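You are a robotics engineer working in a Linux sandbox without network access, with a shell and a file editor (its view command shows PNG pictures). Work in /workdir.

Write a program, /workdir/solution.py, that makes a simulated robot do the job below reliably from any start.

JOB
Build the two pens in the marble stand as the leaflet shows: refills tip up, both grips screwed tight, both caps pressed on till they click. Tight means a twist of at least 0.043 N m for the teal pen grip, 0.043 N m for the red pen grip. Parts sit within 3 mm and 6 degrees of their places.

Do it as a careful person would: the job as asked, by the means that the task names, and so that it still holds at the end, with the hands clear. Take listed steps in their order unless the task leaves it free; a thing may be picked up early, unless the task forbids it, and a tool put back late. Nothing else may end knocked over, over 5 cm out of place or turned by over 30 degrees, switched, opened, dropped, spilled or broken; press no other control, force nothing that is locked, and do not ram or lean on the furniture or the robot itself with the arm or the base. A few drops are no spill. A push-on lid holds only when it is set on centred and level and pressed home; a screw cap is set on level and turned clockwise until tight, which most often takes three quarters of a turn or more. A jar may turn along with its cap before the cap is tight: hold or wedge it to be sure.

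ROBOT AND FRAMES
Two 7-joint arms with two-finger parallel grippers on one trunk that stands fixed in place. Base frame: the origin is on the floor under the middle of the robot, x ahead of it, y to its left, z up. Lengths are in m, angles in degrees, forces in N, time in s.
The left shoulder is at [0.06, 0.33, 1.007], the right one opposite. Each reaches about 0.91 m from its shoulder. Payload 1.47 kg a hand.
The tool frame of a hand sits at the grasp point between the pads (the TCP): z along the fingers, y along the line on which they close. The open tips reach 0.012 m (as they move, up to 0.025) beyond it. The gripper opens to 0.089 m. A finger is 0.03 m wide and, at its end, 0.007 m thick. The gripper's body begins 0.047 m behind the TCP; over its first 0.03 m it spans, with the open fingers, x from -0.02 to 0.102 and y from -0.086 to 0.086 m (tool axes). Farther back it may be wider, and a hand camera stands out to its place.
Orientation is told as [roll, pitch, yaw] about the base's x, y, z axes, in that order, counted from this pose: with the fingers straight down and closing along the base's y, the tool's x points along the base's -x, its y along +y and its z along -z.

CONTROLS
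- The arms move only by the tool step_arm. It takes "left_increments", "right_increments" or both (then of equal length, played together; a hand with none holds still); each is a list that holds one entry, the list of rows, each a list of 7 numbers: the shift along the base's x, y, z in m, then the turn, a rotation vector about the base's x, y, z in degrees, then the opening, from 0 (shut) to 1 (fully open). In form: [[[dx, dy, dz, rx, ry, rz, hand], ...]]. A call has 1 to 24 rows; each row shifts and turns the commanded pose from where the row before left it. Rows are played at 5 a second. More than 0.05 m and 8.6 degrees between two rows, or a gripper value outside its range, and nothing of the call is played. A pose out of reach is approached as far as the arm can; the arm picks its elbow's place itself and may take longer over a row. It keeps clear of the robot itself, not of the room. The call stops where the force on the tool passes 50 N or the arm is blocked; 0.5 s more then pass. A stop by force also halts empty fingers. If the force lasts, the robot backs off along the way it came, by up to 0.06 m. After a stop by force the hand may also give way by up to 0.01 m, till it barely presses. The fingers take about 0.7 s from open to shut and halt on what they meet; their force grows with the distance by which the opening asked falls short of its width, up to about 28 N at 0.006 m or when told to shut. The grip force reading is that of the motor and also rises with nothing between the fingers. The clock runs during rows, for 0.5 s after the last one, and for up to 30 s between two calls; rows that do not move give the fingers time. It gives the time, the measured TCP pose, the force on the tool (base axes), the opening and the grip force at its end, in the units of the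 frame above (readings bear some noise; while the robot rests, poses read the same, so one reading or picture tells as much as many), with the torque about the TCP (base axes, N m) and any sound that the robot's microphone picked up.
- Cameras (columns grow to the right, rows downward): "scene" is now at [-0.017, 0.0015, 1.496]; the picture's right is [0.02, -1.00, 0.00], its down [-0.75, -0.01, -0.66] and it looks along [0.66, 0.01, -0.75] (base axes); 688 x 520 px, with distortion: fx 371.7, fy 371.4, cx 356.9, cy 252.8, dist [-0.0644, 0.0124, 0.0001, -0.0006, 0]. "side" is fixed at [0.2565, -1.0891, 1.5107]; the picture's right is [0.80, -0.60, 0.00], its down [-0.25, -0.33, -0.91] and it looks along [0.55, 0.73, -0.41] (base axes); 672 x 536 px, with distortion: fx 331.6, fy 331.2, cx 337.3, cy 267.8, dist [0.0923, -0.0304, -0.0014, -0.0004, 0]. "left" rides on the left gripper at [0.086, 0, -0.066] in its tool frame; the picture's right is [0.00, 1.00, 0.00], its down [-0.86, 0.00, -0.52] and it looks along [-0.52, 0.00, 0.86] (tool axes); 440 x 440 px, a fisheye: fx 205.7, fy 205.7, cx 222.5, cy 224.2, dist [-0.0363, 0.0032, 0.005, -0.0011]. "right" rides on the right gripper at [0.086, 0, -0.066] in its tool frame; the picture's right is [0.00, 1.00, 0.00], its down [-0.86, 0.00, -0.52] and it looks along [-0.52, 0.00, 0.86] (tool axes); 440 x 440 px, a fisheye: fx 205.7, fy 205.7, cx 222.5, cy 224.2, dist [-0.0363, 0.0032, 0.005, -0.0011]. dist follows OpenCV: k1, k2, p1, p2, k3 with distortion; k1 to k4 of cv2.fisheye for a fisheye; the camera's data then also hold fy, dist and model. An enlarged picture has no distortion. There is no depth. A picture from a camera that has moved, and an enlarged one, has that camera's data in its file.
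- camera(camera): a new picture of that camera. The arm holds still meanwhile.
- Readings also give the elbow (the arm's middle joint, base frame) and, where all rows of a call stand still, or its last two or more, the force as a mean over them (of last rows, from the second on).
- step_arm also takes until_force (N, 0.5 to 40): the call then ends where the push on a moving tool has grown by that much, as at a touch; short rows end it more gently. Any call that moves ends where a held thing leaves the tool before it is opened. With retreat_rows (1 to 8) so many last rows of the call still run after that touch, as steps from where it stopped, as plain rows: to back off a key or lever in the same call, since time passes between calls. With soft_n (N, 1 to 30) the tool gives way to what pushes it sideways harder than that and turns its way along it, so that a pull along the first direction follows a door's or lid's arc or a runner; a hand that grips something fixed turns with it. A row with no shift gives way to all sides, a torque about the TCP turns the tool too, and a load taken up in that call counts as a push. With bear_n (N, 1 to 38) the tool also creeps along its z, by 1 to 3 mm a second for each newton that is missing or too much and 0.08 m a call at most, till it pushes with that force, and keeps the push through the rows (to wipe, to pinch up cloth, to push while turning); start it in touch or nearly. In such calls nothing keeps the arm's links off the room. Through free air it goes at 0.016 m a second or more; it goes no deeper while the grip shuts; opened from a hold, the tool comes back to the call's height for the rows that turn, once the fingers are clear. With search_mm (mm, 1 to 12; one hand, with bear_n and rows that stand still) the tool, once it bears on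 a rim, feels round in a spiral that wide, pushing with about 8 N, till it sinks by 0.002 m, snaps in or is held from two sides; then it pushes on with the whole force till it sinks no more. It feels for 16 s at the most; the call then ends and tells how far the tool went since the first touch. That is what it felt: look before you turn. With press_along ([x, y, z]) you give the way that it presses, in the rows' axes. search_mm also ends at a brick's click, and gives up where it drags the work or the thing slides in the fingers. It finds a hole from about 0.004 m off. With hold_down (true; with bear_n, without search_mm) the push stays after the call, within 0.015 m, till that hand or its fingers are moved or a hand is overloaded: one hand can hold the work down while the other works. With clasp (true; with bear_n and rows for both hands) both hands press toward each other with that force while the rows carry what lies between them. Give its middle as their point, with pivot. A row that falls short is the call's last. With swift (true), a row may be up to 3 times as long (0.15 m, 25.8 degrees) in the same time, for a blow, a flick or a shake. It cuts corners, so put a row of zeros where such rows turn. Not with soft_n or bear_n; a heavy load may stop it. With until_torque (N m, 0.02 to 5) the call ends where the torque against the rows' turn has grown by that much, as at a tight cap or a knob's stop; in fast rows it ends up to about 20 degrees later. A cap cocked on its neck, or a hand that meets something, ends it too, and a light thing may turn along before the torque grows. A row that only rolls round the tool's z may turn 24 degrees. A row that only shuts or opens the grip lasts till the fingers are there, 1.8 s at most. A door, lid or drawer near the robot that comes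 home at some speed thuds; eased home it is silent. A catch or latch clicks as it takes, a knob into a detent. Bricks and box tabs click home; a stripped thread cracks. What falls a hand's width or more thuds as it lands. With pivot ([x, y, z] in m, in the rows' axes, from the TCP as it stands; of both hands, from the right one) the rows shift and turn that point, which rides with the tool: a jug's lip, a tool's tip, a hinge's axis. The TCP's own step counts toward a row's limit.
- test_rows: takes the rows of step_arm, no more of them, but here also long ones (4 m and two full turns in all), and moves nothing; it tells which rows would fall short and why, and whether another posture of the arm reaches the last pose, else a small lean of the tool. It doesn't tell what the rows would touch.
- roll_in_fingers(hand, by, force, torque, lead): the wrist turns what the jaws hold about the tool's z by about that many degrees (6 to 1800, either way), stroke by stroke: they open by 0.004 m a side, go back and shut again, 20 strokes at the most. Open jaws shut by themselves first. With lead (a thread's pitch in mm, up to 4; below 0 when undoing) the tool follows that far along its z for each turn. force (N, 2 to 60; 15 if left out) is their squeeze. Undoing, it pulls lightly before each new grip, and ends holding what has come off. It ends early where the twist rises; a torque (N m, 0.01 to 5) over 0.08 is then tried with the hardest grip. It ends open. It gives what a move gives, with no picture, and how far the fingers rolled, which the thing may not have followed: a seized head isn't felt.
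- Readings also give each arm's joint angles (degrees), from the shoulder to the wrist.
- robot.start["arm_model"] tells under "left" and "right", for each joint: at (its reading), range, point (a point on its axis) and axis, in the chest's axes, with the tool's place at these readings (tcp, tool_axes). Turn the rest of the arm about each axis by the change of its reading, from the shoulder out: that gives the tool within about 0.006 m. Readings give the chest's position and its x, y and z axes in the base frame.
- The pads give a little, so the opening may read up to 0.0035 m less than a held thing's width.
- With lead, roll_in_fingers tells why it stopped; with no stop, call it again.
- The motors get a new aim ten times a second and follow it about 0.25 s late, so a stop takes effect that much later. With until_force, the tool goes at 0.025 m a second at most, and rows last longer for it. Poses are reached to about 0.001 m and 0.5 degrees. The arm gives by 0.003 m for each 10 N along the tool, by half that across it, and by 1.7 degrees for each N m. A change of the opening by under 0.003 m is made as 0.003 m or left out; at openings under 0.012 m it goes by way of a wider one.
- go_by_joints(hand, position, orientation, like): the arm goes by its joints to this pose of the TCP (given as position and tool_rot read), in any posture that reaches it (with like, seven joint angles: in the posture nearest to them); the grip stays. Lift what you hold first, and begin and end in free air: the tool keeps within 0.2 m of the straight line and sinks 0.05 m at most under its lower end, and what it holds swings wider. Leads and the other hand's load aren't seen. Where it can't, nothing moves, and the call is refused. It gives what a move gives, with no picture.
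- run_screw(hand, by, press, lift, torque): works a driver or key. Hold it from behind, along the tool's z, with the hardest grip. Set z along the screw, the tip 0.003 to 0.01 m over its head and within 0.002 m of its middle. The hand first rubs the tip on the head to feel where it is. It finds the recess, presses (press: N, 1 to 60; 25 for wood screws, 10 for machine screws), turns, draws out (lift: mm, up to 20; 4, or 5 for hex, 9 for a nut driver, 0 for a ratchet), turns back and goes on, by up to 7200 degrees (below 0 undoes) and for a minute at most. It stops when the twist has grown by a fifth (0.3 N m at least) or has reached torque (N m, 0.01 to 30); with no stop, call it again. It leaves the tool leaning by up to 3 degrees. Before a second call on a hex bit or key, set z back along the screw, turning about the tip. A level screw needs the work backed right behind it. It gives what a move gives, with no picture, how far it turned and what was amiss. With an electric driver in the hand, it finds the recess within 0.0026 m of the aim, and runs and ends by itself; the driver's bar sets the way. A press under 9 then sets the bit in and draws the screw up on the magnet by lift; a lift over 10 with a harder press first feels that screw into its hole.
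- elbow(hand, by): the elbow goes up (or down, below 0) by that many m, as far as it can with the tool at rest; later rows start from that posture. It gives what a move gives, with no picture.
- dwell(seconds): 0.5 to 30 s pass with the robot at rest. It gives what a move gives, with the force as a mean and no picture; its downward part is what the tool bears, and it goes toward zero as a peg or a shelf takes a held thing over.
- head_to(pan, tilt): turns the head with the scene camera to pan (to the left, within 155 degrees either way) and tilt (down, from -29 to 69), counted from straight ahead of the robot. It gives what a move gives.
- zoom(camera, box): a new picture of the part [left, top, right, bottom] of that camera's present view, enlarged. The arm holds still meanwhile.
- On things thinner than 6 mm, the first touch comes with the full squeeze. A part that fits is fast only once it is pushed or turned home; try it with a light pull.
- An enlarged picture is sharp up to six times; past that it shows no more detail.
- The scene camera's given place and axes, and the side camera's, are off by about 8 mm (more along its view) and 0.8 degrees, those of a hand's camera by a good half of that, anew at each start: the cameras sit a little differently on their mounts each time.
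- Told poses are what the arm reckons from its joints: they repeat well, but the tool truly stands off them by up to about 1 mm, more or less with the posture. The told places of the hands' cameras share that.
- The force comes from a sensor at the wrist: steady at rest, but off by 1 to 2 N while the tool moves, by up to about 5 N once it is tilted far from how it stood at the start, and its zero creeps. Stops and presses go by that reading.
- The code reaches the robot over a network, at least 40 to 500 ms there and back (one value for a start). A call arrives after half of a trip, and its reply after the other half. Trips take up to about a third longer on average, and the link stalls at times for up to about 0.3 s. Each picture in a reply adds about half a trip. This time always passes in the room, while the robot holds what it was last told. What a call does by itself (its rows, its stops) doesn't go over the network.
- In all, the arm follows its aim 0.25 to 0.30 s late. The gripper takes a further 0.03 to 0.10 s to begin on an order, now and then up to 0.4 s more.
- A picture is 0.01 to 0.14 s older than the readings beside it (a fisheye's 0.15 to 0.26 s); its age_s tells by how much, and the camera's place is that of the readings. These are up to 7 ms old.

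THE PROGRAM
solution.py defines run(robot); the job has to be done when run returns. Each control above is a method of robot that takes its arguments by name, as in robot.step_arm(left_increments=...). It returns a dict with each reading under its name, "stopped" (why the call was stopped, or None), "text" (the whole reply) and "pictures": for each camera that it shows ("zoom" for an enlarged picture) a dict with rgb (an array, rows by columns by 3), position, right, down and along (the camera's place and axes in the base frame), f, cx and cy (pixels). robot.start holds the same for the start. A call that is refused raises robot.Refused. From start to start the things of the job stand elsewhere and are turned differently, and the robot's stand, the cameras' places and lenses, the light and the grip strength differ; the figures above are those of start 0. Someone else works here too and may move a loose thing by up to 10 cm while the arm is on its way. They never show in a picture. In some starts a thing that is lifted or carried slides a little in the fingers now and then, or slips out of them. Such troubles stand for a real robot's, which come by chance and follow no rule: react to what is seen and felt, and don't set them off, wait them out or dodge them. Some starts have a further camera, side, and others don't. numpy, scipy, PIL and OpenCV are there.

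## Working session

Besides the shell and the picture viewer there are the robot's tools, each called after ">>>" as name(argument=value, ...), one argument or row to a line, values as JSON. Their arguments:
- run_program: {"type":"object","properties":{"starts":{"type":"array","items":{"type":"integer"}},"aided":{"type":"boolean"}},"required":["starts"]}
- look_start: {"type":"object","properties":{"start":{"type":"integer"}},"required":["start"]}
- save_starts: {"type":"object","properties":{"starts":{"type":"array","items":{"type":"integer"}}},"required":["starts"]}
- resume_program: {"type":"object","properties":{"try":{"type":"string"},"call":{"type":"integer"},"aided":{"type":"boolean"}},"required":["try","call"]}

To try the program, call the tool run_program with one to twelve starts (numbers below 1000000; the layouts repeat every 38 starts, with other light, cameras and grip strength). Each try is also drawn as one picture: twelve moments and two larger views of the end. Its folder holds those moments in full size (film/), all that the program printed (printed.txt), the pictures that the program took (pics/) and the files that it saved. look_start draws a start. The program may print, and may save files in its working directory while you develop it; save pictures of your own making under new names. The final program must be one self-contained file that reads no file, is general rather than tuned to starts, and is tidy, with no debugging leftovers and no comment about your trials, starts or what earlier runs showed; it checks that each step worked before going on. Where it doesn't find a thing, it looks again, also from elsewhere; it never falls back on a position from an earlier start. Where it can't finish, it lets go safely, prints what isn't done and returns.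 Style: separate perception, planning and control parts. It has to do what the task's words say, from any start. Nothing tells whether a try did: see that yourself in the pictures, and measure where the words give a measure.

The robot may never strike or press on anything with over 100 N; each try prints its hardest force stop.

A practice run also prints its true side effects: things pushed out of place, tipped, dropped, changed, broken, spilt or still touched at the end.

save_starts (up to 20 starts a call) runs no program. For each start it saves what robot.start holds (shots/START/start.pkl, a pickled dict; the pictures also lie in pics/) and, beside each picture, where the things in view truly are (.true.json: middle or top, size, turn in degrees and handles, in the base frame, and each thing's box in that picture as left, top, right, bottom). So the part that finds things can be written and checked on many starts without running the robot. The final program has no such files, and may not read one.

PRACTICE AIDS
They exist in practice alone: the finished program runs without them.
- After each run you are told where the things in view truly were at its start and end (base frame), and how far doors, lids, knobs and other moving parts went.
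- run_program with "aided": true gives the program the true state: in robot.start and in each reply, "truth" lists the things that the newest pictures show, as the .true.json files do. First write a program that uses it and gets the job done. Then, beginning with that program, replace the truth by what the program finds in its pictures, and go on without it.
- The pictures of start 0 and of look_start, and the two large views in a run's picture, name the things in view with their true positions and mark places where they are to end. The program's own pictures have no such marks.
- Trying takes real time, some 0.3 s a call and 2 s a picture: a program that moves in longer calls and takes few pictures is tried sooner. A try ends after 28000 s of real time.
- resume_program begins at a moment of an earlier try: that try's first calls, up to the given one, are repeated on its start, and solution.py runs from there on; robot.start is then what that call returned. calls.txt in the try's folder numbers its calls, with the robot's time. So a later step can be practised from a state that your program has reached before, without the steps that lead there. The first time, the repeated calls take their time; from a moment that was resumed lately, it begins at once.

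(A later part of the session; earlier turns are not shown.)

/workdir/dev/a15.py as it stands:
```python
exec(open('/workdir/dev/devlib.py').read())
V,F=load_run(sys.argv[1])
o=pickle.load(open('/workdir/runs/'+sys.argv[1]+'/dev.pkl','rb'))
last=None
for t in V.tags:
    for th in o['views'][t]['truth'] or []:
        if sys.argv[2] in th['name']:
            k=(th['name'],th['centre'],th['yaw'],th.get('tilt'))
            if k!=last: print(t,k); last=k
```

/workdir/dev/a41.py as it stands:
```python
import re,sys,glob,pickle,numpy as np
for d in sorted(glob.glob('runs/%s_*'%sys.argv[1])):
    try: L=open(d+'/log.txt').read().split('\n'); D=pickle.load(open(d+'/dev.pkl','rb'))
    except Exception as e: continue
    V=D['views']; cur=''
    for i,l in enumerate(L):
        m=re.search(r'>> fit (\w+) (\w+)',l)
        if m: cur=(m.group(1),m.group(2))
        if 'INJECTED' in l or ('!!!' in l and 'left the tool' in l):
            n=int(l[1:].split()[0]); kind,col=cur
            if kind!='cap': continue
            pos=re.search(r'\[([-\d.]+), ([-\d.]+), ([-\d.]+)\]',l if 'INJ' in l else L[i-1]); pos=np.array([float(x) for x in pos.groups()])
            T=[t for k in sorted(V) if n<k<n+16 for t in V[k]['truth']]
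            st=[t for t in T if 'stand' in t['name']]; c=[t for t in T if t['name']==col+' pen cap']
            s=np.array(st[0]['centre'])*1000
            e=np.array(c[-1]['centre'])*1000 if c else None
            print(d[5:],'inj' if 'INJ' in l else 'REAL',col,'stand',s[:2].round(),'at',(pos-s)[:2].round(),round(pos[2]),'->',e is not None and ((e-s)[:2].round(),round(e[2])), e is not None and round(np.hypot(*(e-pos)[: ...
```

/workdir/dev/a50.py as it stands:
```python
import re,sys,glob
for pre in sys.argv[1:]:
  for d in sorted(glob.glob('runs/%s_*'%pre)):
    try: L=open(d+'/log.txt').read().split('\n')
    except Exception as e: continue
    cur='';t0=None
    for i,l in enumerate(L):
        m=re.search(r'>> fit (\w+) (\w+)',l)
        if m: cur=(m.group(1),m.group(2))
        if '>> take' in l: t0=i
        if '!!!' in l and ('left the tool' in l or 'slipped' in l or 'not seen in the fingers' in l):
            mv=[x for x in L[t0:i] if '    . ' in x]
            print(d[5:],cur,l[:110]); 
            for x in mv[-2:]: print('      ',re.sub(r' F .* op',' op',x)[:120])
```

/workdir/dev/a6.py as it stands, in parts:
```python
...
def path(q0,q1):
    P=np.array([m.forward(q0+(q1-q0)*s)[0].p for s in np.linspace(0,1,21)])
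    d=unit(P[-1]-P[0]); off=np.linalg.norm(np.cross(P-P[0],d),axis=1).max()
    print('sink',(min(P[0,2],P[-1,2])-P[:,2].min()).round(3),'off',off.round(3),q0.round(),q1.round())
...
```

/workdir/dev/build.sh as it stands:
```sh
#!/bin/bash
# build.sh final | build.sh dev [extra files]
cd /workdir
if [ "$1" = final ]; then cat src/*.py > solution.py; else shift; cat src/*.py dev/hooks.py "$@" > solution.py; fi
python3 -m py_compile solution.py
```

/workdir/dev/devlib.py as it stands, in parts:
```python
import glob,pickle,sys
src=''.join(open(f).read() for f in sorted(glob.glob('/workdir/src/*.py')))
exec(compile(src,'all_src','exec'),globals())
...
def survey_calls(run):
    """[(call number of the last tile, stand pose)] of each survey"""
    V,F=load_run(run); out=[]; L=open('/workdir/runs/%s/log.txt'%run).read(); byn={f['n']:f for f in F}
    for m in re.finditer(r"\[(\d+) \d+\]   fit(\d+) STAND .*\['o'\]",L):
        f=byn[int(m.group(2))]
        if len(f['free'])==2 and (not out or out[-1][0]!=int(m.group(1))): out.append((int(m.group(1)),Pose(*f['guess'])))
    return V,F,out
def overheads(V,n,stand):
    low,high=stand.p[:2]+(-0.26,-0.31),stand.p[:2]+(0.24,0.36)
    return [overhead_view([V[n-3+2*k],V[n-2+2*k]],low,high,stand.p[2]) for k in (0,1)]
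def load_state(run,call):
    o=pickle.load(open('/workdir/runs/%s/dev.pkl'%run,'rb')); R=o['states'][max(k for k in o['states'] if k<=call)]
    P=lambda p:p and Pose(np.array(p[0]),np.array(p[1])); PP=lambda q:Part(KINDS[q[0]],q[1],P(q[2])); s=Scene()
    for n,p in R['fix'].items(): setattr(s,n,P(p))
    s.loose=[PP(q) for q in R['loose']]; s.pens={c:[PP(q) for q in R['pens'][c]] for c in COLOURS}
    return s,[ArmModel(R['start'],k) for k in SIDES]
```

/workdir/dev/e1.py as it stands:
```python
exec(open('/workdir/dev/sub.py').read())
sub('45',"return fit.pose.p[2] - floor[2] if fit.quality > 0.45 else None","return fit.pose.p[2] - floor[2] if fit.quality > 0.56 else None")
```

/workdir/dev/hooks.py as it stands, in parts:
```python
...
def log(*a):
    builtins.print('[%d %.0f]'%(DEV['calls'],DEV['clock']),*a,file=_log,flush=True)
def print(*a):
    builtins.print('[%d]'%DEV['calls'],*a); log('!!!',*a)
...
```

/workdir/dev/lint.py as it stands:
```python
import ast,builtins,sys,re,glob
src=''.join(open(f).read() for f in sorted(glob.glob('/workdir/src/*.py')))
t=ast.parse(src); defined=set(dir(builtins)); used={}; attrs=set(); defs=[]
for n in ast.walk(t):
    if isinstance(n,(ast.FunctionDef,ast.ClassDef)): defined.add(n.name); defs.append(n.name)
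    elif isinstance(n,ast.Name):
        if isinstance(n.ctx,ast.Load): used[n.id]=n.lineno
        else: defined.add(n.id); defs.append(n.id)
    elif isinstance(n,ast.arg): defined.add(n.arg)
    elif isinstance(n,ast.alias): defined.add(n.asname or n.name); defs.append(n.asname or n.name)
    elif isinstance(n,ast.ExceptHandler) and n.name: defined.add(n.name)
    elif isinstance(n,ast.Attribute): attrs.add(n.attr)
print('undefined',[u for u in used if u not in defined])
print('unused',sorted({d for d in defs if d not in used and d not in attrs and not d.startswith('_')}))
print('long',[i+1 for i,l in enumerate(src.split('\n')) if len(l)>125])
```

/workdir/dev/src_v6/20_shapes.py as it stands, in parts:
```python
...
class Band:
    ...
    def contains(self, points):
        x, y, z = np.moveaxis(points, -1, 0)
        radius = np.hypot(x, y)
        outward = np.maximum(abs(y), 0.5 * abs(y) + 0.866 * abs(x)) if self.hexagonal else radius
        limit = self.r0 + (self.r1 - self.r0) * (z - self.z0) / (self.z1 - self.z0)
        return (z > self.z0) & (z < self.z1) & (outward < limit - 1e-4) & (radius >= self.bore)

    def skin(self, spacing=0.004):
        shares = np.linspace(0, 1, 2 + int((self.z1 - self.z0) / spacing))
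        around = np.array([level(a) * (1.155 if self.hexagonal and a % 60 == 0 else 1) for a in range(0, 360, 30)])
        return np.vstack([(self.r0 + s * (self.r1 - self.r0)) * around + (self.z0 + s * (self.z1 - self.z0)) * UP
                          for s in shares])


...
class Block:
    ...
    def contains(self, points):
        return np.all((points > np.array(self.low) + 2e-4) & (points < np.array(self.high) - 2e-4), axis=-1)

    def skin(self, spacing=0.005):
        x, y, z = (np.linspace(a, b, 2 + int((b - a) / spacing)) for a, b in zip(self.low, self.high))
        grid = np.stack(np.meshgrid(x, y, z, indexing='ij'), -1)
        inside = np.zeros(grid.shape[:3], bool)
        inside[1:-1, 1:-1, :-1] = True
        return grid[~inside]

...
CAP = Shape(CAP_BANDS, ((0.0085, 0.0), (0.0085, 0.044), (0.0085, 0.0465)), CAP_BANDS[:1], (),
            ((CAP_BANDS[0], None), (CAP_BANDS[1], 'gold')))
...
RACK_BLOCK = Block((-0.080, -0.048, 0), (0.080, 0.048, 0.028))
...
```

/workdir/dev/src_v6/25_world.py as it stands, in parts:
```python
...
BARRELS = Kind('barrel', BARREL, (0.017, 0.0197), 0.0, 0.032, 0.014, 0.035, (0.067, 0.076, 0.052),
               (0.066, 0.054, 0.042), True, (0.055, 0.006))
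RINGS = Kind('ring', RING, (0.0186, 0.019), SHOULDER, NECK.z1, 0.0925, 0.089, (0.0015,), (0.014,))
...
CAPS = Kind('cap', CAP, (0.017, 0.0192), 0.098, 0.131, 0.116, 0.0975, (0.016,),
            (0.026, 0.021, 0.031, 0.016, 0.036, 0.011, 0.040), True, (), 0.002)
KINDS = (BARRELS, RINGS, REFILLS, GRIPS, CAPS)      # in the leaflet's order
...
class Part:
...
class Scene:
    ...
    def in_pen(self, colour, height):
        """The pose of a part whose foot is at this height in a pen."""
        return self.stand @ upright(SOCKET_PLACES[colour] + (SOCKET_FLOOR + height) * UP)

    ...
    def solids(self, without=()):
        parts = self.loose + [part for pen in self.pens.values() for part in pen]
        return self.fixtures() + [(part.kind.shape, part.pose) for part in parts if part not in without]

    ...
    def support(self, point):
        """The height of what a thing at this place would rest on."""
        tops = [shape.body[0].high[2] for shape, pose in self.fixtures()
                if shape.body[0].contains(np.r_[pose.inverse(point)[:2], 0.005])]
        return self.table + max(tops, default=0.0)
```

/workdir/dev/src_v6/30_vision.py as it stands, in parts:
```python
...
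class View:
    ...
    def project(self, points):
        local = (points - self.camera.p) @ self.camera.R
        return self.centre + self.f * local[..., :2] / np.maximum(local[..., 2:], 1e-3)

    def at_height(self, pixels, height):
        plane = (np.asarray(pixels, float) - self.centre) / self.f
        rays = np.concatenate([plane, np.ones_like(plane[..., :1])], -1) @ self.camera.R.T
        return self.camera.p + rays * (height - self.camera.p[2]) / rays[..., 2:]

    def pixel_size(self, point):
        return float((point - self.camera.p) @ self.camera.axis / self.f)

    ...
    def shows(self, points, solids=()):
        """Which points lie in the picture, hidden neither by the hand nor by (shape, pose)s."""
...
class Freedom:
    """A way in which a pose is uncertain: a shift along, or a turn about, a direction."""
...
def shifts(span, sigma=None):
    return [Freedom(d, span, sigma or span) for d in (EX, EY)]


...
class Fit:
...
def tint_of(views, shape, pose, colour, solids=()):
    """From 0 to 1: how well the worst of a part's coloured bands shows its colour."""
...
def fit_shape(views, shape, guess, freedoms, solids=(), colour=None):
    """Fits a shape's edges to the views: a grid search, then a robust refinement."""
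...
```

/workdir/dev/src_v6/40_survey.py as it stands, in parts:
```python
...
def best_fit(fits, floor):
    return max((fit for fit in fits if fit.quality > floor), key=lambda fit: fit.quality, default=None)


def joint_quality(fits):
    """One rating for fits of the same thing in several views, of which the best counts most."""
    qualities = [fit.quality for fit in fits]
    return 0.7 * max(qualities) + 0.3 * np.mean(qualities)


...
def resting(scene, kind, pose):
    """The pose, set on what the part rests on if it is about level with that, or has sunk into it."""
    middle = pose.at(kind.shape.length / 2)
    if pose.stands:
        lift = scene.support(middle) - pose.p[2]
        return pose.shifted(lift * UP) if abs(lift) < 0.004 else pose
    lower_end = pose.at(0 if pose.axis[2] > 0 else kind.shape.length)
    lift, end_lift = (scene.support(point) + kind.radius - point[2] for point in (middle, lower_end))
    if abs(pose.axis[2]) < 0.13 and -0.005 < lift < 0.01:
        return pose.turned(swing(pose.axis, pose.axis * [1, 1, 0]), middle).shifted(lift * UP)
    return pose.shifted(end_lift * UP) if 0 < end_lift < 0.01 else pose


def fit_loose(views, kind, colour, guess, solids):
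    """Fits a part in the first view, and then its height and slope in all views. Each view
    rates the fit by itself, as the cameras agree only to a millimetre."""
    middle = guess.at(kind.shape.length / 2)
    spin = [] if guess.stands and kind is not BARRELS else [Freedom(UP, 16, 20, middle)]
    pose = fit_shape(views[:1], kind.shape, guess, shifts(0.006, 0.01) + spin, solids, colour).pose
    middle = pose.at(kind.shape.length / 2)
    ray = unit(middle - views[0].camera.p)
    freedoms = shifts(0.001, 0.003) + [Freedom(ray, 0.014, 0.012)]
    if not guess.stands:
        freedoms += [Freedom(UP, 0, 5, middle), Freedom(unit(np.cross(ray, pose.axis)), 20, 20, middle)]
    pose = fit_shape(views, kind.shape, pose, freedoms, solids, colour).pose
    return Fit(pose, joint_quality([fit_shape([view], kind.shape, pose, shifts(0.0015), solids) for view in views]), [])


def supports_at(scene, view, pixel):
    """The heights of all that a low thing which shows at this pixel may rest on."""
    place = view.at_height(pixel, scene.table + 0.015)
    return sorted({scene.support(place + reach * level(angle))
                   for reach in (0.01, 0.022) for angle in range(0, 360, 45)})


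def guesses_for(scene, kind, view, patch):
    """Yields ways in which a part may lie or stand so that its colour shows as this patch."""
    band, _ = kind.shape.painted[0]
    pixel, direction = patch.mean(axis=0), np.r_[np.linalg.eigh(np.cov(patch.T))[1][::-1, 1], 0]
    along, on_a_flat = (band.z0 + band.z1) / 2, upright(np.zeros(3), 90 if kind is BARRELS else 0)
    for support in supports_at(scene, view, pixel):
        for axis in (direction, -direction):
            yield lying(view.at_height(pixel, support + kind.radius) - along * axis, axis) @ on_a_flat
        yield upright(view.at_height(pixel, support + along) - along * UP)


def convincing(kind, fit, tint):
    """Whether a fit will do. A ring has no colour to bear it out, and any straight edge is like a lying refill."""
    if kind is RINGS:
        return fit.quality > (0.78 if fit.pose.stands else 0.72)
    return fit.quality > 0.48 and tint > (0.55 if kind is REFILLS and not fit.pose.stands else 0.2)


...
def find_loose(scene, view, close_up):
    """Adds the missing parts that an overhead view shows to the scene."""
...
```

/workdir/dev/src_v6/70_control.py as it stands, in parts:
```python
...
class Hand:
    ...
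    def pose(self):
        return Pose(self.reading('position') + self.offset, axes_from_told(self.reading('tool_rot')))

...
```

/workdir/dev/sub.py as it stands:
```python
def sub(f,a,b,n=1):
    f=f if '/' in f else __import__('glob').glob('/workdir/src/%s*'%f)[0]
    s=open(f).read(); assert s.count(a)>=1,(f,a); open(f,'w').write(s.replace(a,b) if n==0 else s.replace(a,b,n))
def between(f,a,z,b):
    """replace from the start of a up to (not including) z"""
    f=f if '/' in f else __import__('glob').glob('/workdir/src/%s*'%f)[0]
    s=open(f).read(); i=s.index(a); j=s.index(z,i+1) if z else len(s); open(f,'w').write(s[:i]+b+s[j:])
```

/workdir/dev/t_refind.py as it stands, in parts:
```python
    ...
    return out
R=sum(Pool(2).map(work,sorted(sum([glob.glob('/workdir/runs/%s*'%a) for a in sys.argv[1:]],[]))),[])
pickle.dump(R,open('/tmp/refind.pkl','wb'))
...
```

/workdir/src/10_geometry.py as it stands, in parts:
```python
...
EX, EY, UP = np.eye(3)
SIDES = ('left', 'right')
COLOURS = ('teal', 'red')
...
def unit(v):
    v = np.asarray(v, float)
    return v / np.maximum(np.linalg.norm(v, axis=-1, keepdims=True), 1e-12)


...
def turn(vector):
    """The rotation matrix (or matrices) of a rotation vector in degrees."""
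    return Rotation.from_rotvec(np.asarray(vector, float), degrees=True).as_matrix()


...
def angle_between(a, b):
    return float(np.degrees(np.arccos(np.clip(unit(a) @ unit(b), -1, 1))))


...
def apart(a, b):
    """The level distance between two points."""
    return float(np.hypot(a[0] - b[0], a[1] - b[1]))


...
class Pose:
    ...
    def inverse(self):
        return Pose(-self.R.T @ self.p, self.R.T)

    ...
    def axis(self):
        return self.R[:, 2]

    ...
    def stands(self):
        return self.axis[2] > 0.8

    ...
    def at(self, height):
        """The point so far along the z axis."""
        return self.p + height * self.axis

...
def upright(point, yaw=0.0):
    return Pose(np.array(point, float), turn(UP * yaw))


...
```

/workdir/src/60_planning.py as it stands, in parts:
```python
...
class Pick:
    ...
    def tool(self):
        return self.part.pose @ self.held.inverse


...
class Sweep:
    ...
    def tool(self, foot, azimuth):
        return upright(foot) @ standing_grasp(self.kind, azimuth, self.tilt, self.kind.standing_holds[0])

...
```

```bash
cd /workdir; cat dev/lg.sh; W=170 dev/lg.sh 035_start308 646 649 'fit[0-9]' | tail -8; python3 dev/a41.py 035 | cut -c1-150; grep -h "INJECTED ring" runs/035_*/log.txt; python3 dev/a50.py 035 | cut -c1-150
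```

```text
#!/bin/bash
# lg.sh RUN FROM TO [grep -v pattern]
awk -v a=$2 -v b=$3 '{n=substr($1,2)+0; if ($1 ~ /^\[/) keep=(n>=a && n<=b); if (keep) print}' /workdir/runs/$1/log.txt | grep -v "${4:-XXXX}" | sed 's/ T \[[^]]*\]//; s/np.float64//g; s/stopped in row//; s/the force on the tool changed by as much as was asked.*/FORCE/; s/, /,/g' | cut -c1-${W:-210}
[646 1202]    . r 2  [613.0,20.1,768.9] F [-0.3,-0.3,1.4] op 0.0165 q [8,51,36,87,-49,49,-106] 
[647 1204]    . r 7  [612.5,20.1,794.2] F [0.1,-0.6,-0.4] op 0.0165 q [7,48,37,87,-47,51,-107] 
[647 1204] >> insert red
[648 1207]    . r 24  [619.6,7.6,809.6] F [-0.3,-0.4,-0.1] op 0.0 q [6,46,36,89,-44,50,-96] {'stopped': ' 7 (right hand): the held thing left the tool; the commanded pose
[649 1207]    refused step_arm was refused: row 1 steps farther than a row can; nothing moved
[649 1207] !!! Trouble with getting the red pen's cap put in place: step_arm was refused: row 1 steps farther than a row can; nothing moved.
[649 1207] >> recover  
035_start305 inj teal stand [718.  34.] at [-46.  38.] 889 -> (array([-164.,    4.]), 748) 123
035_start305 inj red stand [718.  34.] at [ -26. -102.] 813 -> (array([ -24., -114.]), 748) 12
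035_start308 inj teal stand [769. -66.] at [-158.    8.] 783 -> (array([-148.,    8.]), 748) 10
035_start313 inj teal stand [ 720. -115.] at [-147. -163.] 800 -> (array([-131., -190.]), 761) 31
035_start313 inj red stand [ 720. -115.] at [-24. -42.] 904 -> (array([-28., -41.]), 804) 4
035_start316 inj teal stand [620.  35.] at [-16.  37.] 908 -> (array([-133.,   43.]), 748) 117
035_start316 inj red stand [620.  35.] at [-104. -195.] 808 -> (array([-145., -189.]), 748) 42
035_start320 inj teal stand [670.  35.] at [-7. 38.] 907 -> (array([-1107.,  -381.]), 8) 1177
035_start327 inj teal stand [720. -15.] at [-77.  38.] 825 -> (array([-113.,   37.]), 748) 36
035_start327 inj red stand [720. -15.] at [ 20. -37.] 910 -> (array([ 27., -39.]), 804) 7
035_start339 inj teal stand [720. -15.] at [-162.  -59.] 805 -> (array([-172.,  -47.]), 748) 16
035_start339 inj red stand [720. -15.] at [-101.  -37.] 784 -> (array([-107.,  -20.]), 748) 18
[154 331] INJECTED ring [623.6, -70.3, 862.9] 16 22
[161 344] INJECTED ring [531.0, 35.3, 780.6] 2 28
[144 289] INJECTED ring [653.5, -105.0, 780.3] 7 40
[196 343] INJECTED ring [677.5, -48.1, 872.5] 30 61
[139 259] INJECTED ring [692.7, -58.1, 867.5] 16 20
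[163 302] INJECTED ring [542.8, -31.7, 805.3] 25 44
[161 313] INJECTED ring [628.6, -102.3, 792.4] 14 48
[160 269] INJECTED ring [634.0, -48.3, 805.8] 18 31
[130 253] INJECTED ring [710.0, -147.5, 868.8] 16 41
[130 246] INJECTED ring [673.5, 88.9, 862.6] 15 21
[139 288] INJECTED ring [626.2, 28.8, 789.6] 13 28
[160 304] INJECTED ring [660.8, -117.3, 849.4] 22 30
035_start310 ('ring', 'teal') [133 241] !!! Trouble with getting the teal pen's ring put in place: the right hand did not arrive: stopped in
       [132 239]    . r 24  [683.6, 11.3, 860.2] op 0.0185 q [38, 41, -13, 85, 15, 36, -12] 
       [133 241]    . r 21  [680.0, 21.1, 859.2] op 0.0 q [40, 39, -13, 91, 15, 26, -10] {'stopped': 'stopped in row 9 (right h
035_start313 ('refill', 'red') [288 531] !!! Trouble with getting the red pen's refill put in place: the right hand did not arrive: stopped i
       [287 528]    . r 24  [631.7, -77.8, 912.5] op 0.0059 q [4, 21, 21, 109, -14, 30, 10] 
       [288 531]    . r 19  [644.2, -167.4, 966.1] op 0.0 q [-4, 13, 21, 110, -6, 36, 3] {'stopped': 'stopped in row 12 (right 
035_start339 ('ring', 'red') [207 411] !!! Trouble with getting the red pen's ring put in place: the right hand did not arrive: stopped in 
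       [206 409]    . r 7  [623.2, 40.2, 795.3] op 0.0192 q [25, 42, 10, 90, -10, 34, 3] 
       [207 411]    . r 24  [623.2, 35.4, 810.6] op 0.0 q [24, 41, 10, 91, -10, 36, 3] {'stopped': 'stopped in row 5 (right han
```

```bash
cd /workdir; for r in 310:230:300 327:160:235 305:600:660 313:554:585; do IFS=: read s a b <<< $r; echo "== $s"; W=210 dev/lg.sh 035_start$s $a $b 'fit[0-9]\|    \. ' | grep -v "^ *\[(\|barrel\|refill\|grip" | head -24; done
```

```text
== 310
[230 395] << find_on_pen (None,[])
[230 395] << plan_pick None
[230 395] << plan_shift None
[230 395] !!! Trouble with getting the red pen's ring put in place: no hand can get at the part.
[230 395] >> recover  
[264 405] << survey 
      teal cap [610.4,-216.0,747.9] ax [ 0.59  0.81 -0.  ]
      red cap [634.3,-107.0,759.9] ax [-0.95  0.31  0.  ]
[289 450] << survey 
      teal cap [608.1,-218.1,747.9] ax [0.58 0.82 0.  ]
      red cap [633.9,-106.1,759.9] ax [-0.95  0.31  0.  ]
      None ring [726.0,58.3,790.0] ax [ 1.   -0.   -0.08]
[289 450] >> fit ring red
[293 484] << find_on_pen (None,[])
[296 486] << find_on_pen (None,[])
[298 489] << find_on_pen (None,[])
[298 489] << plan_pick None
[298 489] << plan_shift None
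[298 489] !!! Trouble with getting the red pen's ring put in place: no hand can get at the part.
[298 489] >> recover  
== 327
[160 269] INJECTED ring [634.0,-48.3,805.8] 18 31
[160 269] !!! Trouble with getting the red pen's ring put in place: injected drop.
[160 269] >> recover  
[185 280] << survey 
      teal cap [557.3,-17.5,748.6] ax [-0.02 -1.    0.  ]
      red cap [746.4,-197.5,748.6] ax [ 0.1 -1.   0. ]
      None ring [628.1,-43.9,749.4] ax [0.11 0.99 0.  ]
[209 313] << survey 
      teal cap [557.3,-17.1,748.6] ax [-0.02 -1.    0.  ]
      red cap [745.1,-196.8,748.6] ax [ 0.08 -1.    0.  ]
      None ring [628.0,-43.5,749.4] ax [ 0.14  0.99 -0.  ]
[209 313] >> fit ring red
[213 341] << find_on_pen (None,[])
[216 343] << find_on_pen (None,[])
[218 347] << find_on_pen (None,[])
[218 347] << plan_pick ('right','tilt',78,'held',[-14.2,0.0,23.2],'gap',0.007,'az',82)
[218 347] >> approach right
[221 351] << refind ([628.2,-44.1,749.3],[('brass ring',[628.0,-44.0,750.0],-8.0,90)])
[223 354] << refind ([627.6,-44.2,749.1],[('brass ring',[628.0,-44.0,750.0],-8.0,90)])
[223 354] << still_possible True
[223 354] >> take right
[231 366] >> insert red
[231 366] !!! Trouble with getting the red pen's ring put in place: the hand cannot bring it to the pen.
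[231 366] >> recover  
== 305
[600 1324] INJECTED cap [692.3,-67.7,813.3] 7 71
[600 1324] !!! Trouble with getting the red pen's cap put in place: injected drop.
[600 1324] >> recover  
[615 1342] << survey 
      red cap [693.3,-88.9,746.0] ax [ 0.   -0.95 -0.31]
[615 1342] >> fit cap red
[620 1366] << find_on_pen (None,[])
[623 1370] << find_on_pen (None,[])
[625 1373] << find_on_pen (None,[])
[625 1373] << plan_pick ('right','tilt',78,'held',[-13.0,0.0,27.6],'gap',0.007,'az',-90)
[625 1373] >> approach right
[627 1379] << refind ([692.6,-80.8,746.0],[('red pen cap',[694.0,-80.0,748.0],0.0,90)])
[629 1382] << refind (None,[('red pen cap',[694.0,-80.0,748.0],0.0,90)])
[629 1382] !!! Trouble with getting the red pen's cap put in place: the cap is not where it was.
[629 1382] >> recover  
[641 1397] << survey 
      red cap [691.8,-81.5,754.1] ax [ 0.11 -0.97 -0.22]
[641 1397] >> fit cap red
[645 1416] << find_on_pen (None,[])
[648 1420] << find_on_pen (None,[])
[650 1424] << find_on_pen (None,[])
[650 1424] << plan_pick ('right','tilt',78,'held',[-20.9,-0.0,25.5],'gap',0.007,'az',-84)
[650 1424] >> approach right
[653 1430] << refind ([693.2,-79.8,753.8],[('red pen cap',[694.0,-80.0,748.0],0.0,90)])
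== 313
[554 1032] INJECTED cap [573.3,-277.7,799.8] 3 61
[554 1032] !!! Trouble with getting the teal pen's cap put in place: injected drop.
[554 1032] >> recover  
[569 1044] << survey 
      teal cap [590.9,-307.2,759.9] ax [ 0.94 -0.19  0.29]
      red cap [567.2,-214.3,748.7] ax [-0.05 -1.   -0.  ]
[569 1044] >> fit cap teal
[573 1062] << find_on_pen (None,[])
[575 1065] << find_on_pen (None,[])
[577 1067] << find_on_pen (None,[])
[577 1067] << plan_pick ('right','tilt',78,'held',[-25.8,0.0,26.5],'gap',0.007,'az',-11)
[577 1067] >> approach right
[582 1079] << refind (None,[('teal pen cap',[589.0,-305.0,761.0],-113.0,90)])
[582 1079] !!! Trouble with getting the teal pen's cap put in place: the cap is not where it was.
[582 1079] >> recover  
```

```bash
cd /workdir; cat dev/a32.py; python3 dev/a15.py 035_start335 ring | awk '{print $1,$2,$3,$4,$5,$6,$7,$8}' | uniq -f1 | sed -n '1,400p' | awk '!s[$4$5$6]++' | head -20; W=200 dev/lg.sh 035_start335 225 290 'fit[0-9]\|    \. ' | grep -v "^ *\[(\|barrel\|refill\|grip" | head -30; python3 dev/a32.py 035_start335 253 3 gold
```

```text
exec(open('/workdir/dev/devlib.py').read())
V,F,S=survey_calls(sys.argv[1]); ims=[]
for n,stand in [s for s in S if s[0]>int(sys.argv[2])][:int(sys.argv[3])]:
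    for o in overheads(V,n,stand):
        im=np.clip(o.rgb,0,255).astype('u1').copy()
        if len(sys.argv)>4: im[o.tints[sys.argv[4]]>.5]=(255,0,255)
        cv2.putText(im,'%d'%n,(5,15),0,.5,(255,255,0)); ims.append(im)
sheet(ims,2)
6 ('brass ring', [0.551, -0.158, 0.744], 174.0, 0)
6 ('brass ring', [0.768, -0.232, 0.744], 161.0, 0)
138 ('brass ring', [0.726, -0.16, 0.749], -122.0, 90)
242 ('brass ring', [0.702, -0.01, 0.862], -156.0, 0)
248 ('brass ring', [0.721, -0.02, 0.84], -156.0, 0)
[226 403] << find_on_pen (None,[])
[226 403] << plan_pick ('left','tilt',22,'held',[-12.0,0.0,28.2],'gap',0.007,'az',-60)
[226 403] >> approach left
[229 408] << refind ([551.3,-157.8,744.3],[('brass ring',[551.0,-158.0,744.0],174.0,0)])
[231 411] << refind ([550.7,-157.4,744.1],[('brass ring',[551.0,-158.0,744.0],174.0,0)])
[231 411] << still_possible True
[231 411] >> take left
[238 422] >> insert teal
[242 432] << find_in_hand ([701.6,-9.3,862.6],'guess',[701.8,-9.2,862.6],[('brass ring',[702.0,-10.0,862.0],-156.0,0)])
[248 442] << find_on_pen ((0.21),[('brass ring',[721.0,-20.0,840.0],-156.0,0)])
[248 442] >> fit ring red
[248 442] << plan_pick ('right','tilt',78,'held',[-14.2,0.0,23.2],'gap',0.007,'az',91)
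[248 442] >> approach right
[252 456] << refind (None,[('brass ring',[726.0,-160.0,749.0],-122.0,90)])
[252 456] !!! Trouble with getting the red pen's ring put in place: the ring is not where it was.
[252 456] >> recover  
[285 468] << survey 
      teal cap [720.1,-176.2,749.0] ax [ 0.93 -0.38 -0.  ]
      red cap [597.5,-230.9,756.8] ax [ 0.75 -0.6   0.27]
```

View /workdir/pics/m.png

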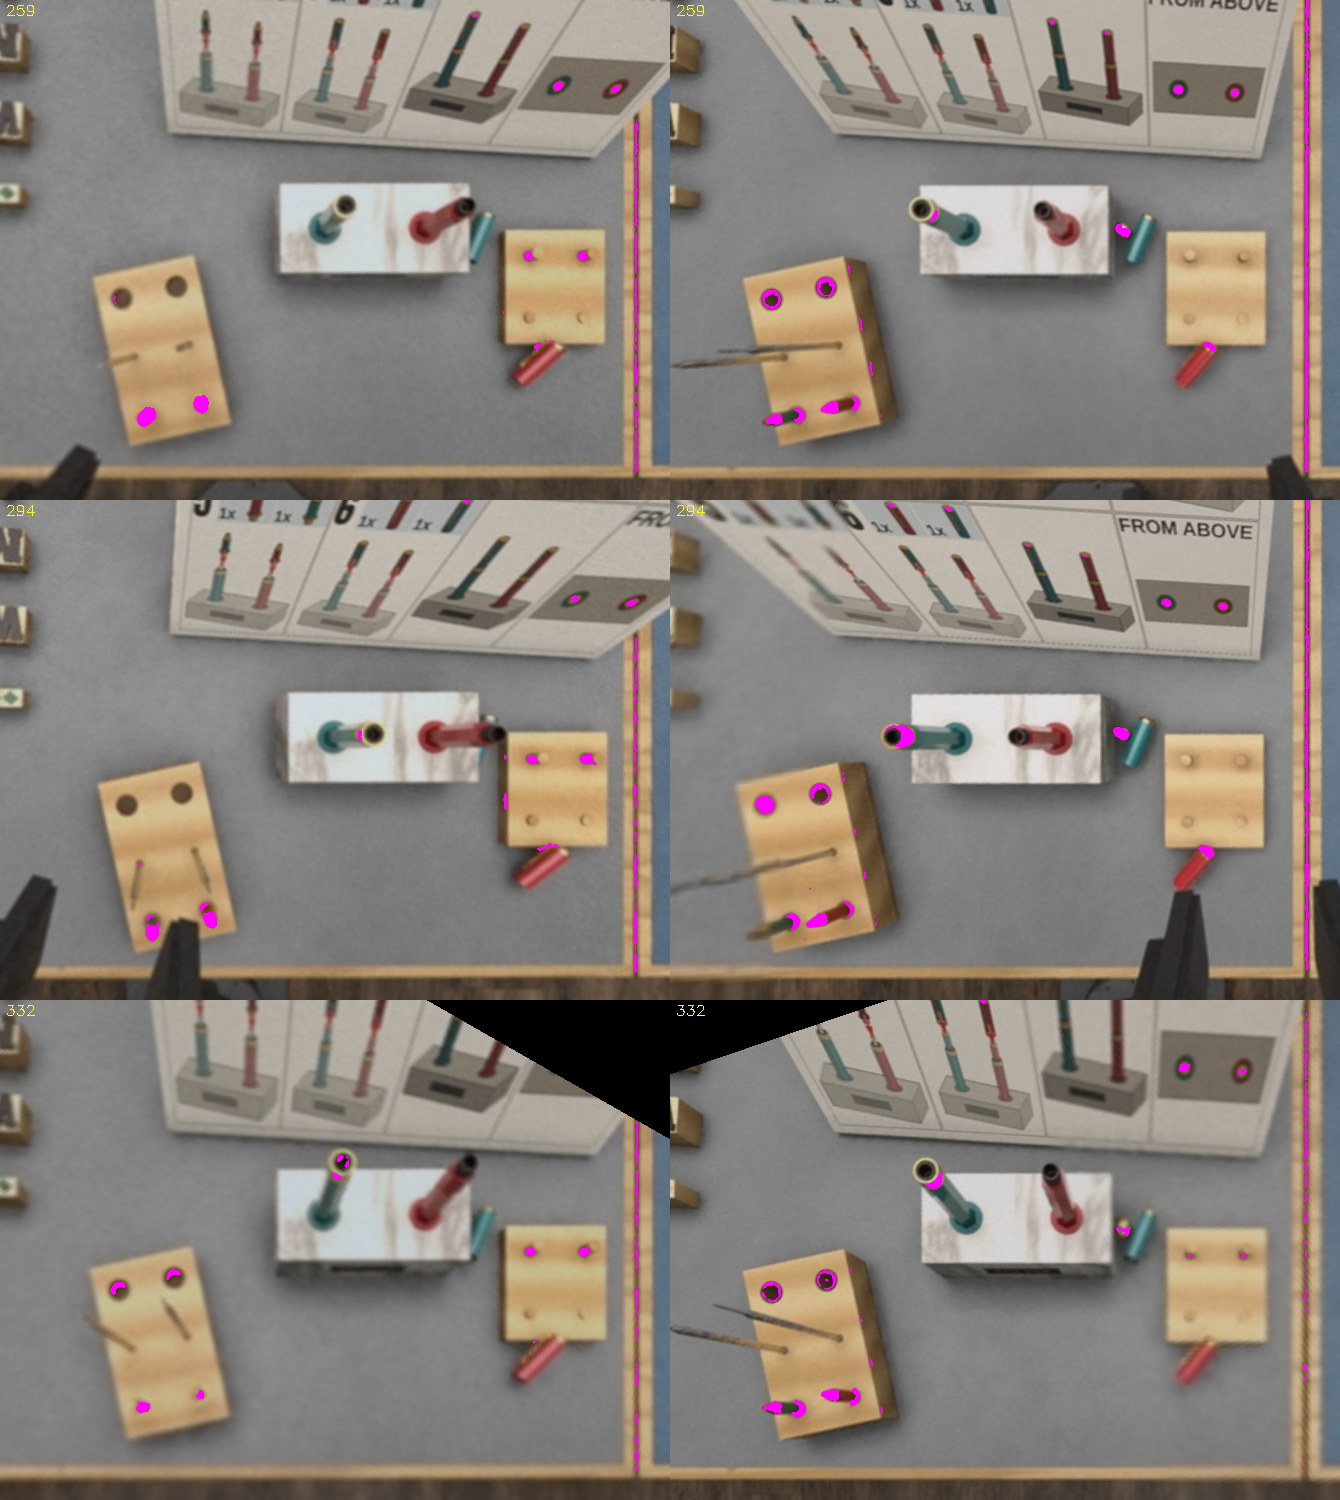

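```bash
cd /workdir; cat dev/t_rim.py | head -30; cat > dev/t_id.py <<'E'
# t_id.py RUN call : replay find_loose of the survey after that call with the saved close-ups, report identify's options
exec(open('/workdir/dev/devlib.py').read())
run,after,count=sys.argv[1],int(sys.argv[2]),int(sys.argv[3]); kindname=sys.argv[4]
V,F,S=survey_calls(run)
for n,stand in [s for s in S if s[0]>after][:count]:
    sc,arms=load_state(run,n+60); sc.loose=[p for p in sc.loose if p.kind.name!=kindname]
    nxt=min([m for m,_ in S if m>n]+[n+40]); tags=[t for t in V.tags if n<t<nxt-3]
    tr=[t for t in V[n].truth+V[n-2].truth if kindname in t['name'] and t['centre'][2]<.83]
    def close_up(place,reach):
        best=[]
        for side in SIDES:
            c=[(np.linalg.norm(V[t].project(place)-220)+abs(V[t].pixel_size(place)*220-reach*1.4)*2000,t) for t in tags if V[t].side==side]
            best.append(min(c))
        return sorted([V[t] for _,t in best],key=lambda v:apart(v.tool.p,place))
    _id=identify
    def identify(scene,views,colour,cands,explained):
        place=cands[0][1].at(cands[0][0].shape.length/2)
        if min([apart(place,t['centre']) for t in tr]+[1])>.04: return None
        for kind,g in cands:
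            fit=fit_loose(views,kind,colour,g,scene.solids())
            if fit.quality>.5: print('   ',[v.tag for v in views],kind.name,'q%.2f'%fit.quality,'tint %.2f'%tint_of(views,kind.shape,fit.pose,colour,scene.solids()),(fit.pose.at(kind.shape.length/2)*1e3).round(),fit.pose.axis.round(2),[round(fit_shape([v],kind.shape,fit.pose,shifts(.0015),scene.solids()).quality,2) for v in views])
        p=_id(scene,views,colour,cands,explained); print('  ->',p and ((p.middle*1e3).round(1),p.pose.axis.round(2))); return p
    print(n,'truth',{(tuple(t['centre']),t['yaw'],t['tilt']) for t in tr})
    for o in overheads(V,n,stand): find_loose(sc,o,close_up)
    identify=_id
E
python3 dev/t_id.py 035_start335 253 3 ring | cut -c1-150; python3 dev/t_id.py 035_start310 196 3 ring | cut -c1-150
```

```text
exec(open('/workdir/dev/devlib.py').read())
from multiprocessing import Pool
def work(a):
    run,after=a; V,F,S=survey_calls(run); out=[]; ims=[]
    pairs=[tuple(f['tags']) for f in F if f['shape']=='RING' and len(f['tags'])==2 and f['tags'][0]!='o' and f['tags'][0]>after]
    s,arms=load_state(run,after+20); s.loose=[p for p in s.loose if p.kind is not RINGS]; n=0
    for p in dict.fromkeys(pairs):
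        vs=[V[t] for t in p]; T=[t for v in vs for t in v.truth if 'ring' in t['name'] and t['tilt']==90]
        if not T: continue
        m=np.array(T[0]['centre'])
        if not all(abs(v.project(m)-220).max()<120 for v in vs): continue
        n+=1
        if n>4: break
        mid=m+[.003,-.002,0]; mid[2]=s.table+RINGS.radius
        axes=[level(heading(vs[0].camera.p-mid)+a) for a in range(-75,90,30)]
        fits=[fit_loose(vs,RINGS,None,lying(mid-.004*a,a),s.solids()) for a in axes]; b=max(fits,key=lambda f:f.quality); r=resting(s,RINGS,b.pose)
        flat=fit_loose(vs,RINGS,None,upright([*mid[:2],s.table]),s.solids())
        out.append('%s %s q %s flat %.2f err %s axis %.0f slope %.2f true yaw %.0f'%(run[-3:],p,np.round([f.quality for f in fits],2),flat.quality,((r.at(.004)-m)*1000).round(1),wrap(heading(r.axis),180),b.pose.axis[2],wrap(T[0]['yaw']-90,180)))
        ims+=[cv2.resize(overlay(v,b,RING,scale=3)[int(c[1]*3)-150:int(c[1]*3)+150,int(c[0]*3)-150:int(c[0]*3)+150],(300,300)) for v in vs for c in [v.project(m)]]
    return out,ims
R=Pool(2).map(work,[('028_start201',203),('028_start215',197)])
for o,_ in R: print('\n'.join(o))
sheet(sum([i for _,i in R],[]),4)
259 truth {((0.726, -0.16, 0.749), -122.0, 90)}
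  -> None
    [278, 285] ring q0.56 tint 1.00 [ 726. -161.  758.] [-0.84  0.54 -0.03] [0.62, 0.27]
    [278, 285] ring q0.56 tint 1.00 [ 726. -161.  758.] [-0.84  0.54 -0.03] [0.62, 0.22]
    [278, 285] ring q0.53 tint 1.00 [ 724. -156.  788.] [ 0.16 -0.97 -0.2 ] [0.55, 0.42]
  -> None
294 truth {((0.726, -0.16, 0.749), -122.0, 90)}
  -> None
    [313, 316] ring q0.61 tint 1.00 [ 727. -158.  743.] [ 0.85 -0.52 -0.01] [0.72, 0.0]
  -> None
332 truth set()
205 truth {((0.721, 0.035, 0.75), -100.0, 90)}
  -> None
  -> None
    [220, 221] ring q0.51 tint 1.00 [728.  39. 739.] [ 0.24  0.97 -0.06] [0.41, 0.52]
    [220, 221] ring q0.75 tint 1.00 [721.  35. 747.] [-0.98  0.18 -0.03] [0.73, 0.76]
  -> (array([721. ,  35.3, 748.7]), array([-0.98,  0.18, -0.  ]))
238 truth {((0.721, 0.035, 0.75), -100.0, 90)}
  -> None
    [245, 254] ring q0.67 tint 1.00 [720.  34. 745.] [-0.99  0.15 -0.02] [0.67, 0.61]
    [245, 254] ring q0.66 tint 1.00 [720.  34. 745.] [-0.99  0.15 -0.02] [0.67, 0.61]
    [245, 254] ring q0.68 tint 1.00 [717.  43. 777.] [-0.99  0.12 -0.11] [0.76, 0.23]
  -> None
    [245, 254] ring q0.66 tint 1.00 [720.  34. 745.] [-0.99  0.15 -0.02] [0.67, 0.63]
    [245, 254] ring q0.67 tint 1.00 [720.  34. 745.] [ 0.99 -0.15  0.03] [0.69, 0.6]
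  -> None
273 truth {((0.721, 0.035, 0.75), -100.0, 90)}
    [288, 289] ring q0.53 tint 1.00 [722.  36. 742.] [ 0.99  0.   -0.1 ] [0.55, 0.39]
    [288, 289] ring q0.69 tint 1.00 [722.  38. 747.] [ 1.    0.03 -0.08] [0.75, 0.36]
    [288, 289] ring q0.67 tint 1.00 [721.  35. 750.] [-0.99  0.11 -0.12] [0.67, 0.65]
    [288, 289] ring q0.77 tint 1.00 [726.  58. 790.] [ 1.   -0.   -0.08] [0.83, 0.45]
  -> (array([726. ,  58.3, 790. ]), array([ 1.  , -0.  , -0.08]))
```

```bash
cd /workdir; rm -rf dev/src_v7; cp -r src dev/src_v7; cat > /tmp/e.py <<'E'
exec(open('/workdir/dev/sub.py').read())
between('40','def fit_loose(','def supports_at(','''def rating(views, shape, pose, solids):
    """How well a pose fits the views in which it isn't hidden. Each view rates it by itself, as
    the cameras agree only to a millimetre."""
    showing = [view for view in views if view.shows(pose(shape.skin[::7]), solids).mean() > 0.3]
    return joint_quality([fit_shape([view], shape, pose, shifts(0.0015), solids) for view in showing or views])


def fit_loose(views, kind, colour, guess, solids):
    """Fits a part in the first view; and its height and slope in all views, if that is clearly better."""
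    middle = guess.at(kind.shape.length / 2)
    spin = [] if guess.stands and kind is not BARRELS else [Freedom(UP, 16, 20, middle)]
    plain = fit_shape(views[:1], kind.shape, guess, shifts(0.006, 0.01) + spin, solids, colour).pose
    middle = plain.at(kind.shape.length / 2)
    ray = unit(middle - views[0].camera.p)
    freedoms = shifts(0.001, 0.003) + [Freedom(ray, 0.014, 0.012)]
    if not guess.stands:
        freedoms += [Freedom(UP, 0, 5, middle), Freedom(unit(np.cross(ray, plain.axis)), 20, 20, middle)]
    free = fit_shape(views, kind.shape, plain, freedoms, solids, colour).pose
    return best_fit([Fit(pose, rating(views, kind.shape, pose, solids) - doubt, [])
                     for pose, doubt in ((plain, 0.0), (free, 0.04))], -1)


''')
sub('40','''        yield upright(view.at_height(pixel, support + along) - along * UP)
''','''        yield upright(view.at_height(pixel, support + along) - along * UP)
        if kind is CAPS:
            yield Pose(view.at_height(pixel, support + CAP.length - along) + along * UP, turn(180 * EX))
''')
sub('40','''        lift = scene.support(middle) - pose.p[2]
''','''        lift = scene.support(middle) + kind.shape.length / 2 - middle[2]
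''')
sub('40','(0.78 if fit.pose.stands else 0.72)','(0.78 if fit.pose.stands else 0.64)')
sub('10','return self.axis[2] > 0.8','return abs(self.axis[2]) > 0.8')
E
python3 /tmp/e.py; dev/build.sh final; python3 dev/lint.py
cat > dev/t_survey.py <<'E'
# t_survey.py SRC out RUNPREFIX.. : replay find_loose on the first survey of each run and after each drop; compare with the truth
import sys
exec(open('/workdir/dev/devlib.py').read().replace('/workdir/src/',sys.argv[1]))
from multiprocessing import Pool
import time
def work(run):
    V,F,S=survey_calls(run); L=open('/workdir/runs/%s/log.txt'%run).read(); out=[]
    drops=[int(m) for m in re.findall(r"\[(\d+) \d+\] !!! [^\n]*(?:injected drop|left the tool)",L)]
    ns=[S[0]]+[next(s for s in S if s[0]>d) for d in drops if S[-1][0]>d]
    states=sorted(pickle.load(open('/workdir/runs/%s/dev.pkl'%run,'rb'))['states'])
    for n,stand in ns:
        after=[k for k in states if k>=n]
        sc,arms=load_state(run,after[0]) if after else (None,None)
        before,_=load_state(run,n) if states[0]<=n else (None,None)
        if sc is None: continue
        if before: sc.pens=before.pens
        else: sc.pens={c:[] for c in COLOURS}
        tags=[]
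        for t in V.tags:
            if t>n:
                if t!=(tags[-1] if tags else n)+1: break
                tags.append(t)
        truth={}
        for t in [n-3,n-2,n-1,n]+tags:
            for x in V[t].truth: truth[(x['name'],tuple(np.round(x['centre'],2)))]=x
        truth=[x for x in truth.values() if any(k.name in x['name'].split()[-1] for k in KINDS)]
        racked=[x for x in truth if sc.rack and x['tilt']<5 and 'ring' not in x['name'] and 'cap' not in x['name'] and RACK_BLOCK.contains(np.r_[sc.rack.inverse(np.array(x['centre']))[:2],.01])]
        sc.loose=[]
        for x in racked:
            k=next(k for k in KINDS if k.name==x['name'].split()[-1]); sc.loose.append(Part(k,x['name'].split()[0] if k.coloured else None,upright(np.array(x['centre'])-UP*k.shape.length/2,sc.rack.yaw)))
        want=[x for x in truth if x not in racked and min(apart(x['centre'],sc.in_pen(c,0).p) for c in COLOURS)>.008 and x['centre'][2]>.7]
        def close_up(place,reach):
            best=[min((np.linalg.norm(V[t].project(place)-220)+abs(V[t].pixel_size(place)*220-reach*1.4)*2000,t) for t in tags if V[t].side==side) for side in SIDES]
            return sorted([V[t] for _,t in best],key=lambda v:apart(v.tool.p,place))
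        k0=len(sc.loose); t0=time.time()
        for o in overheads(V,n,stand): find_loose(sc,o,close_up)
        found=sc.loose[k0:]
        for x in want:
            c=[p for p in found if p.kind.name==x['name'].split()[-1] and apart(p.middle,x['centre'])<.012]
            if c:
                p=c[0]; found.remove(p); tl=angle_between(p.pose.axis,UP); e=abs(tl-x['tilt']); e=min(e,abs(180-tl-x['tilt'])) if p.kind is RINGS else e
                out.append((run,n,x['name'],x['tilt'],round(1e3*apart(p.middle,x['centre']),1),round(1e3*(p.middle[2]-x['centre'][2]),1),round(e)))
            else: out.append((run,n,x['name'],x['tilt'],'MISSED',x['centre']))
        out+=[(run,n,'FALSE',p.kind.name,p.middle.round(3).tolist()) for p in found]
        out.append((run,n,'time',round(time.time()-t0)))
    return out
runs=[os.path.basename(d) for p in sys.argv[3:] for d in sorted(glob.glob('/workdir/runs/%s*'%p))]
R=sum(Pool(2).map(work,runs,1),[]); pickle.dump(R,open(sys.argv[2],'wb'))
ok=[r for r in R if len(r)==7]; bad=[r for r in R if r[2]!='time' and (len(r)!=7 or r[4]>3 or abs(r[5])>3 or r[6]>6)]
print(len(ok),'found; mean err %.2f'%np.mean([r[4] for r in ok]),'time %.0f'%np.mean([r[3] for r in R if r[2]=='time'])); [print(r[0][:3]+r[0][9:],*r[1:]) for r in bad]
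E
time python3 dev/t_survey.py /workdir/src/ /tmp/new.pkl 035_start305 035_start335 034_start266 035_start313
```

```text
undefined []
unused ['run']
long []
37 found; mean err 1.45 time 15
035305 59 red pen cap 70 1.6 4.9 20
035305 170 brass ring 0 MISSED [0.53, 0.035, 0.768]
035305 170 red pen cap 70 5.5 1.2 0
035305 170 FALSE ring [0.504, 0.05, 0.744]
035305 498 red pen cap 70 1.4 4.9 20
035305 611 red pen cap 90 8.9 -2.0 18
035313 296 pen refill 82 3.3 -8.8 8
035313 563 teal pen cap 90 2.9 -2.4 7
real	1m59.339s
user	3m9.146s
sys	0m6.585s
```

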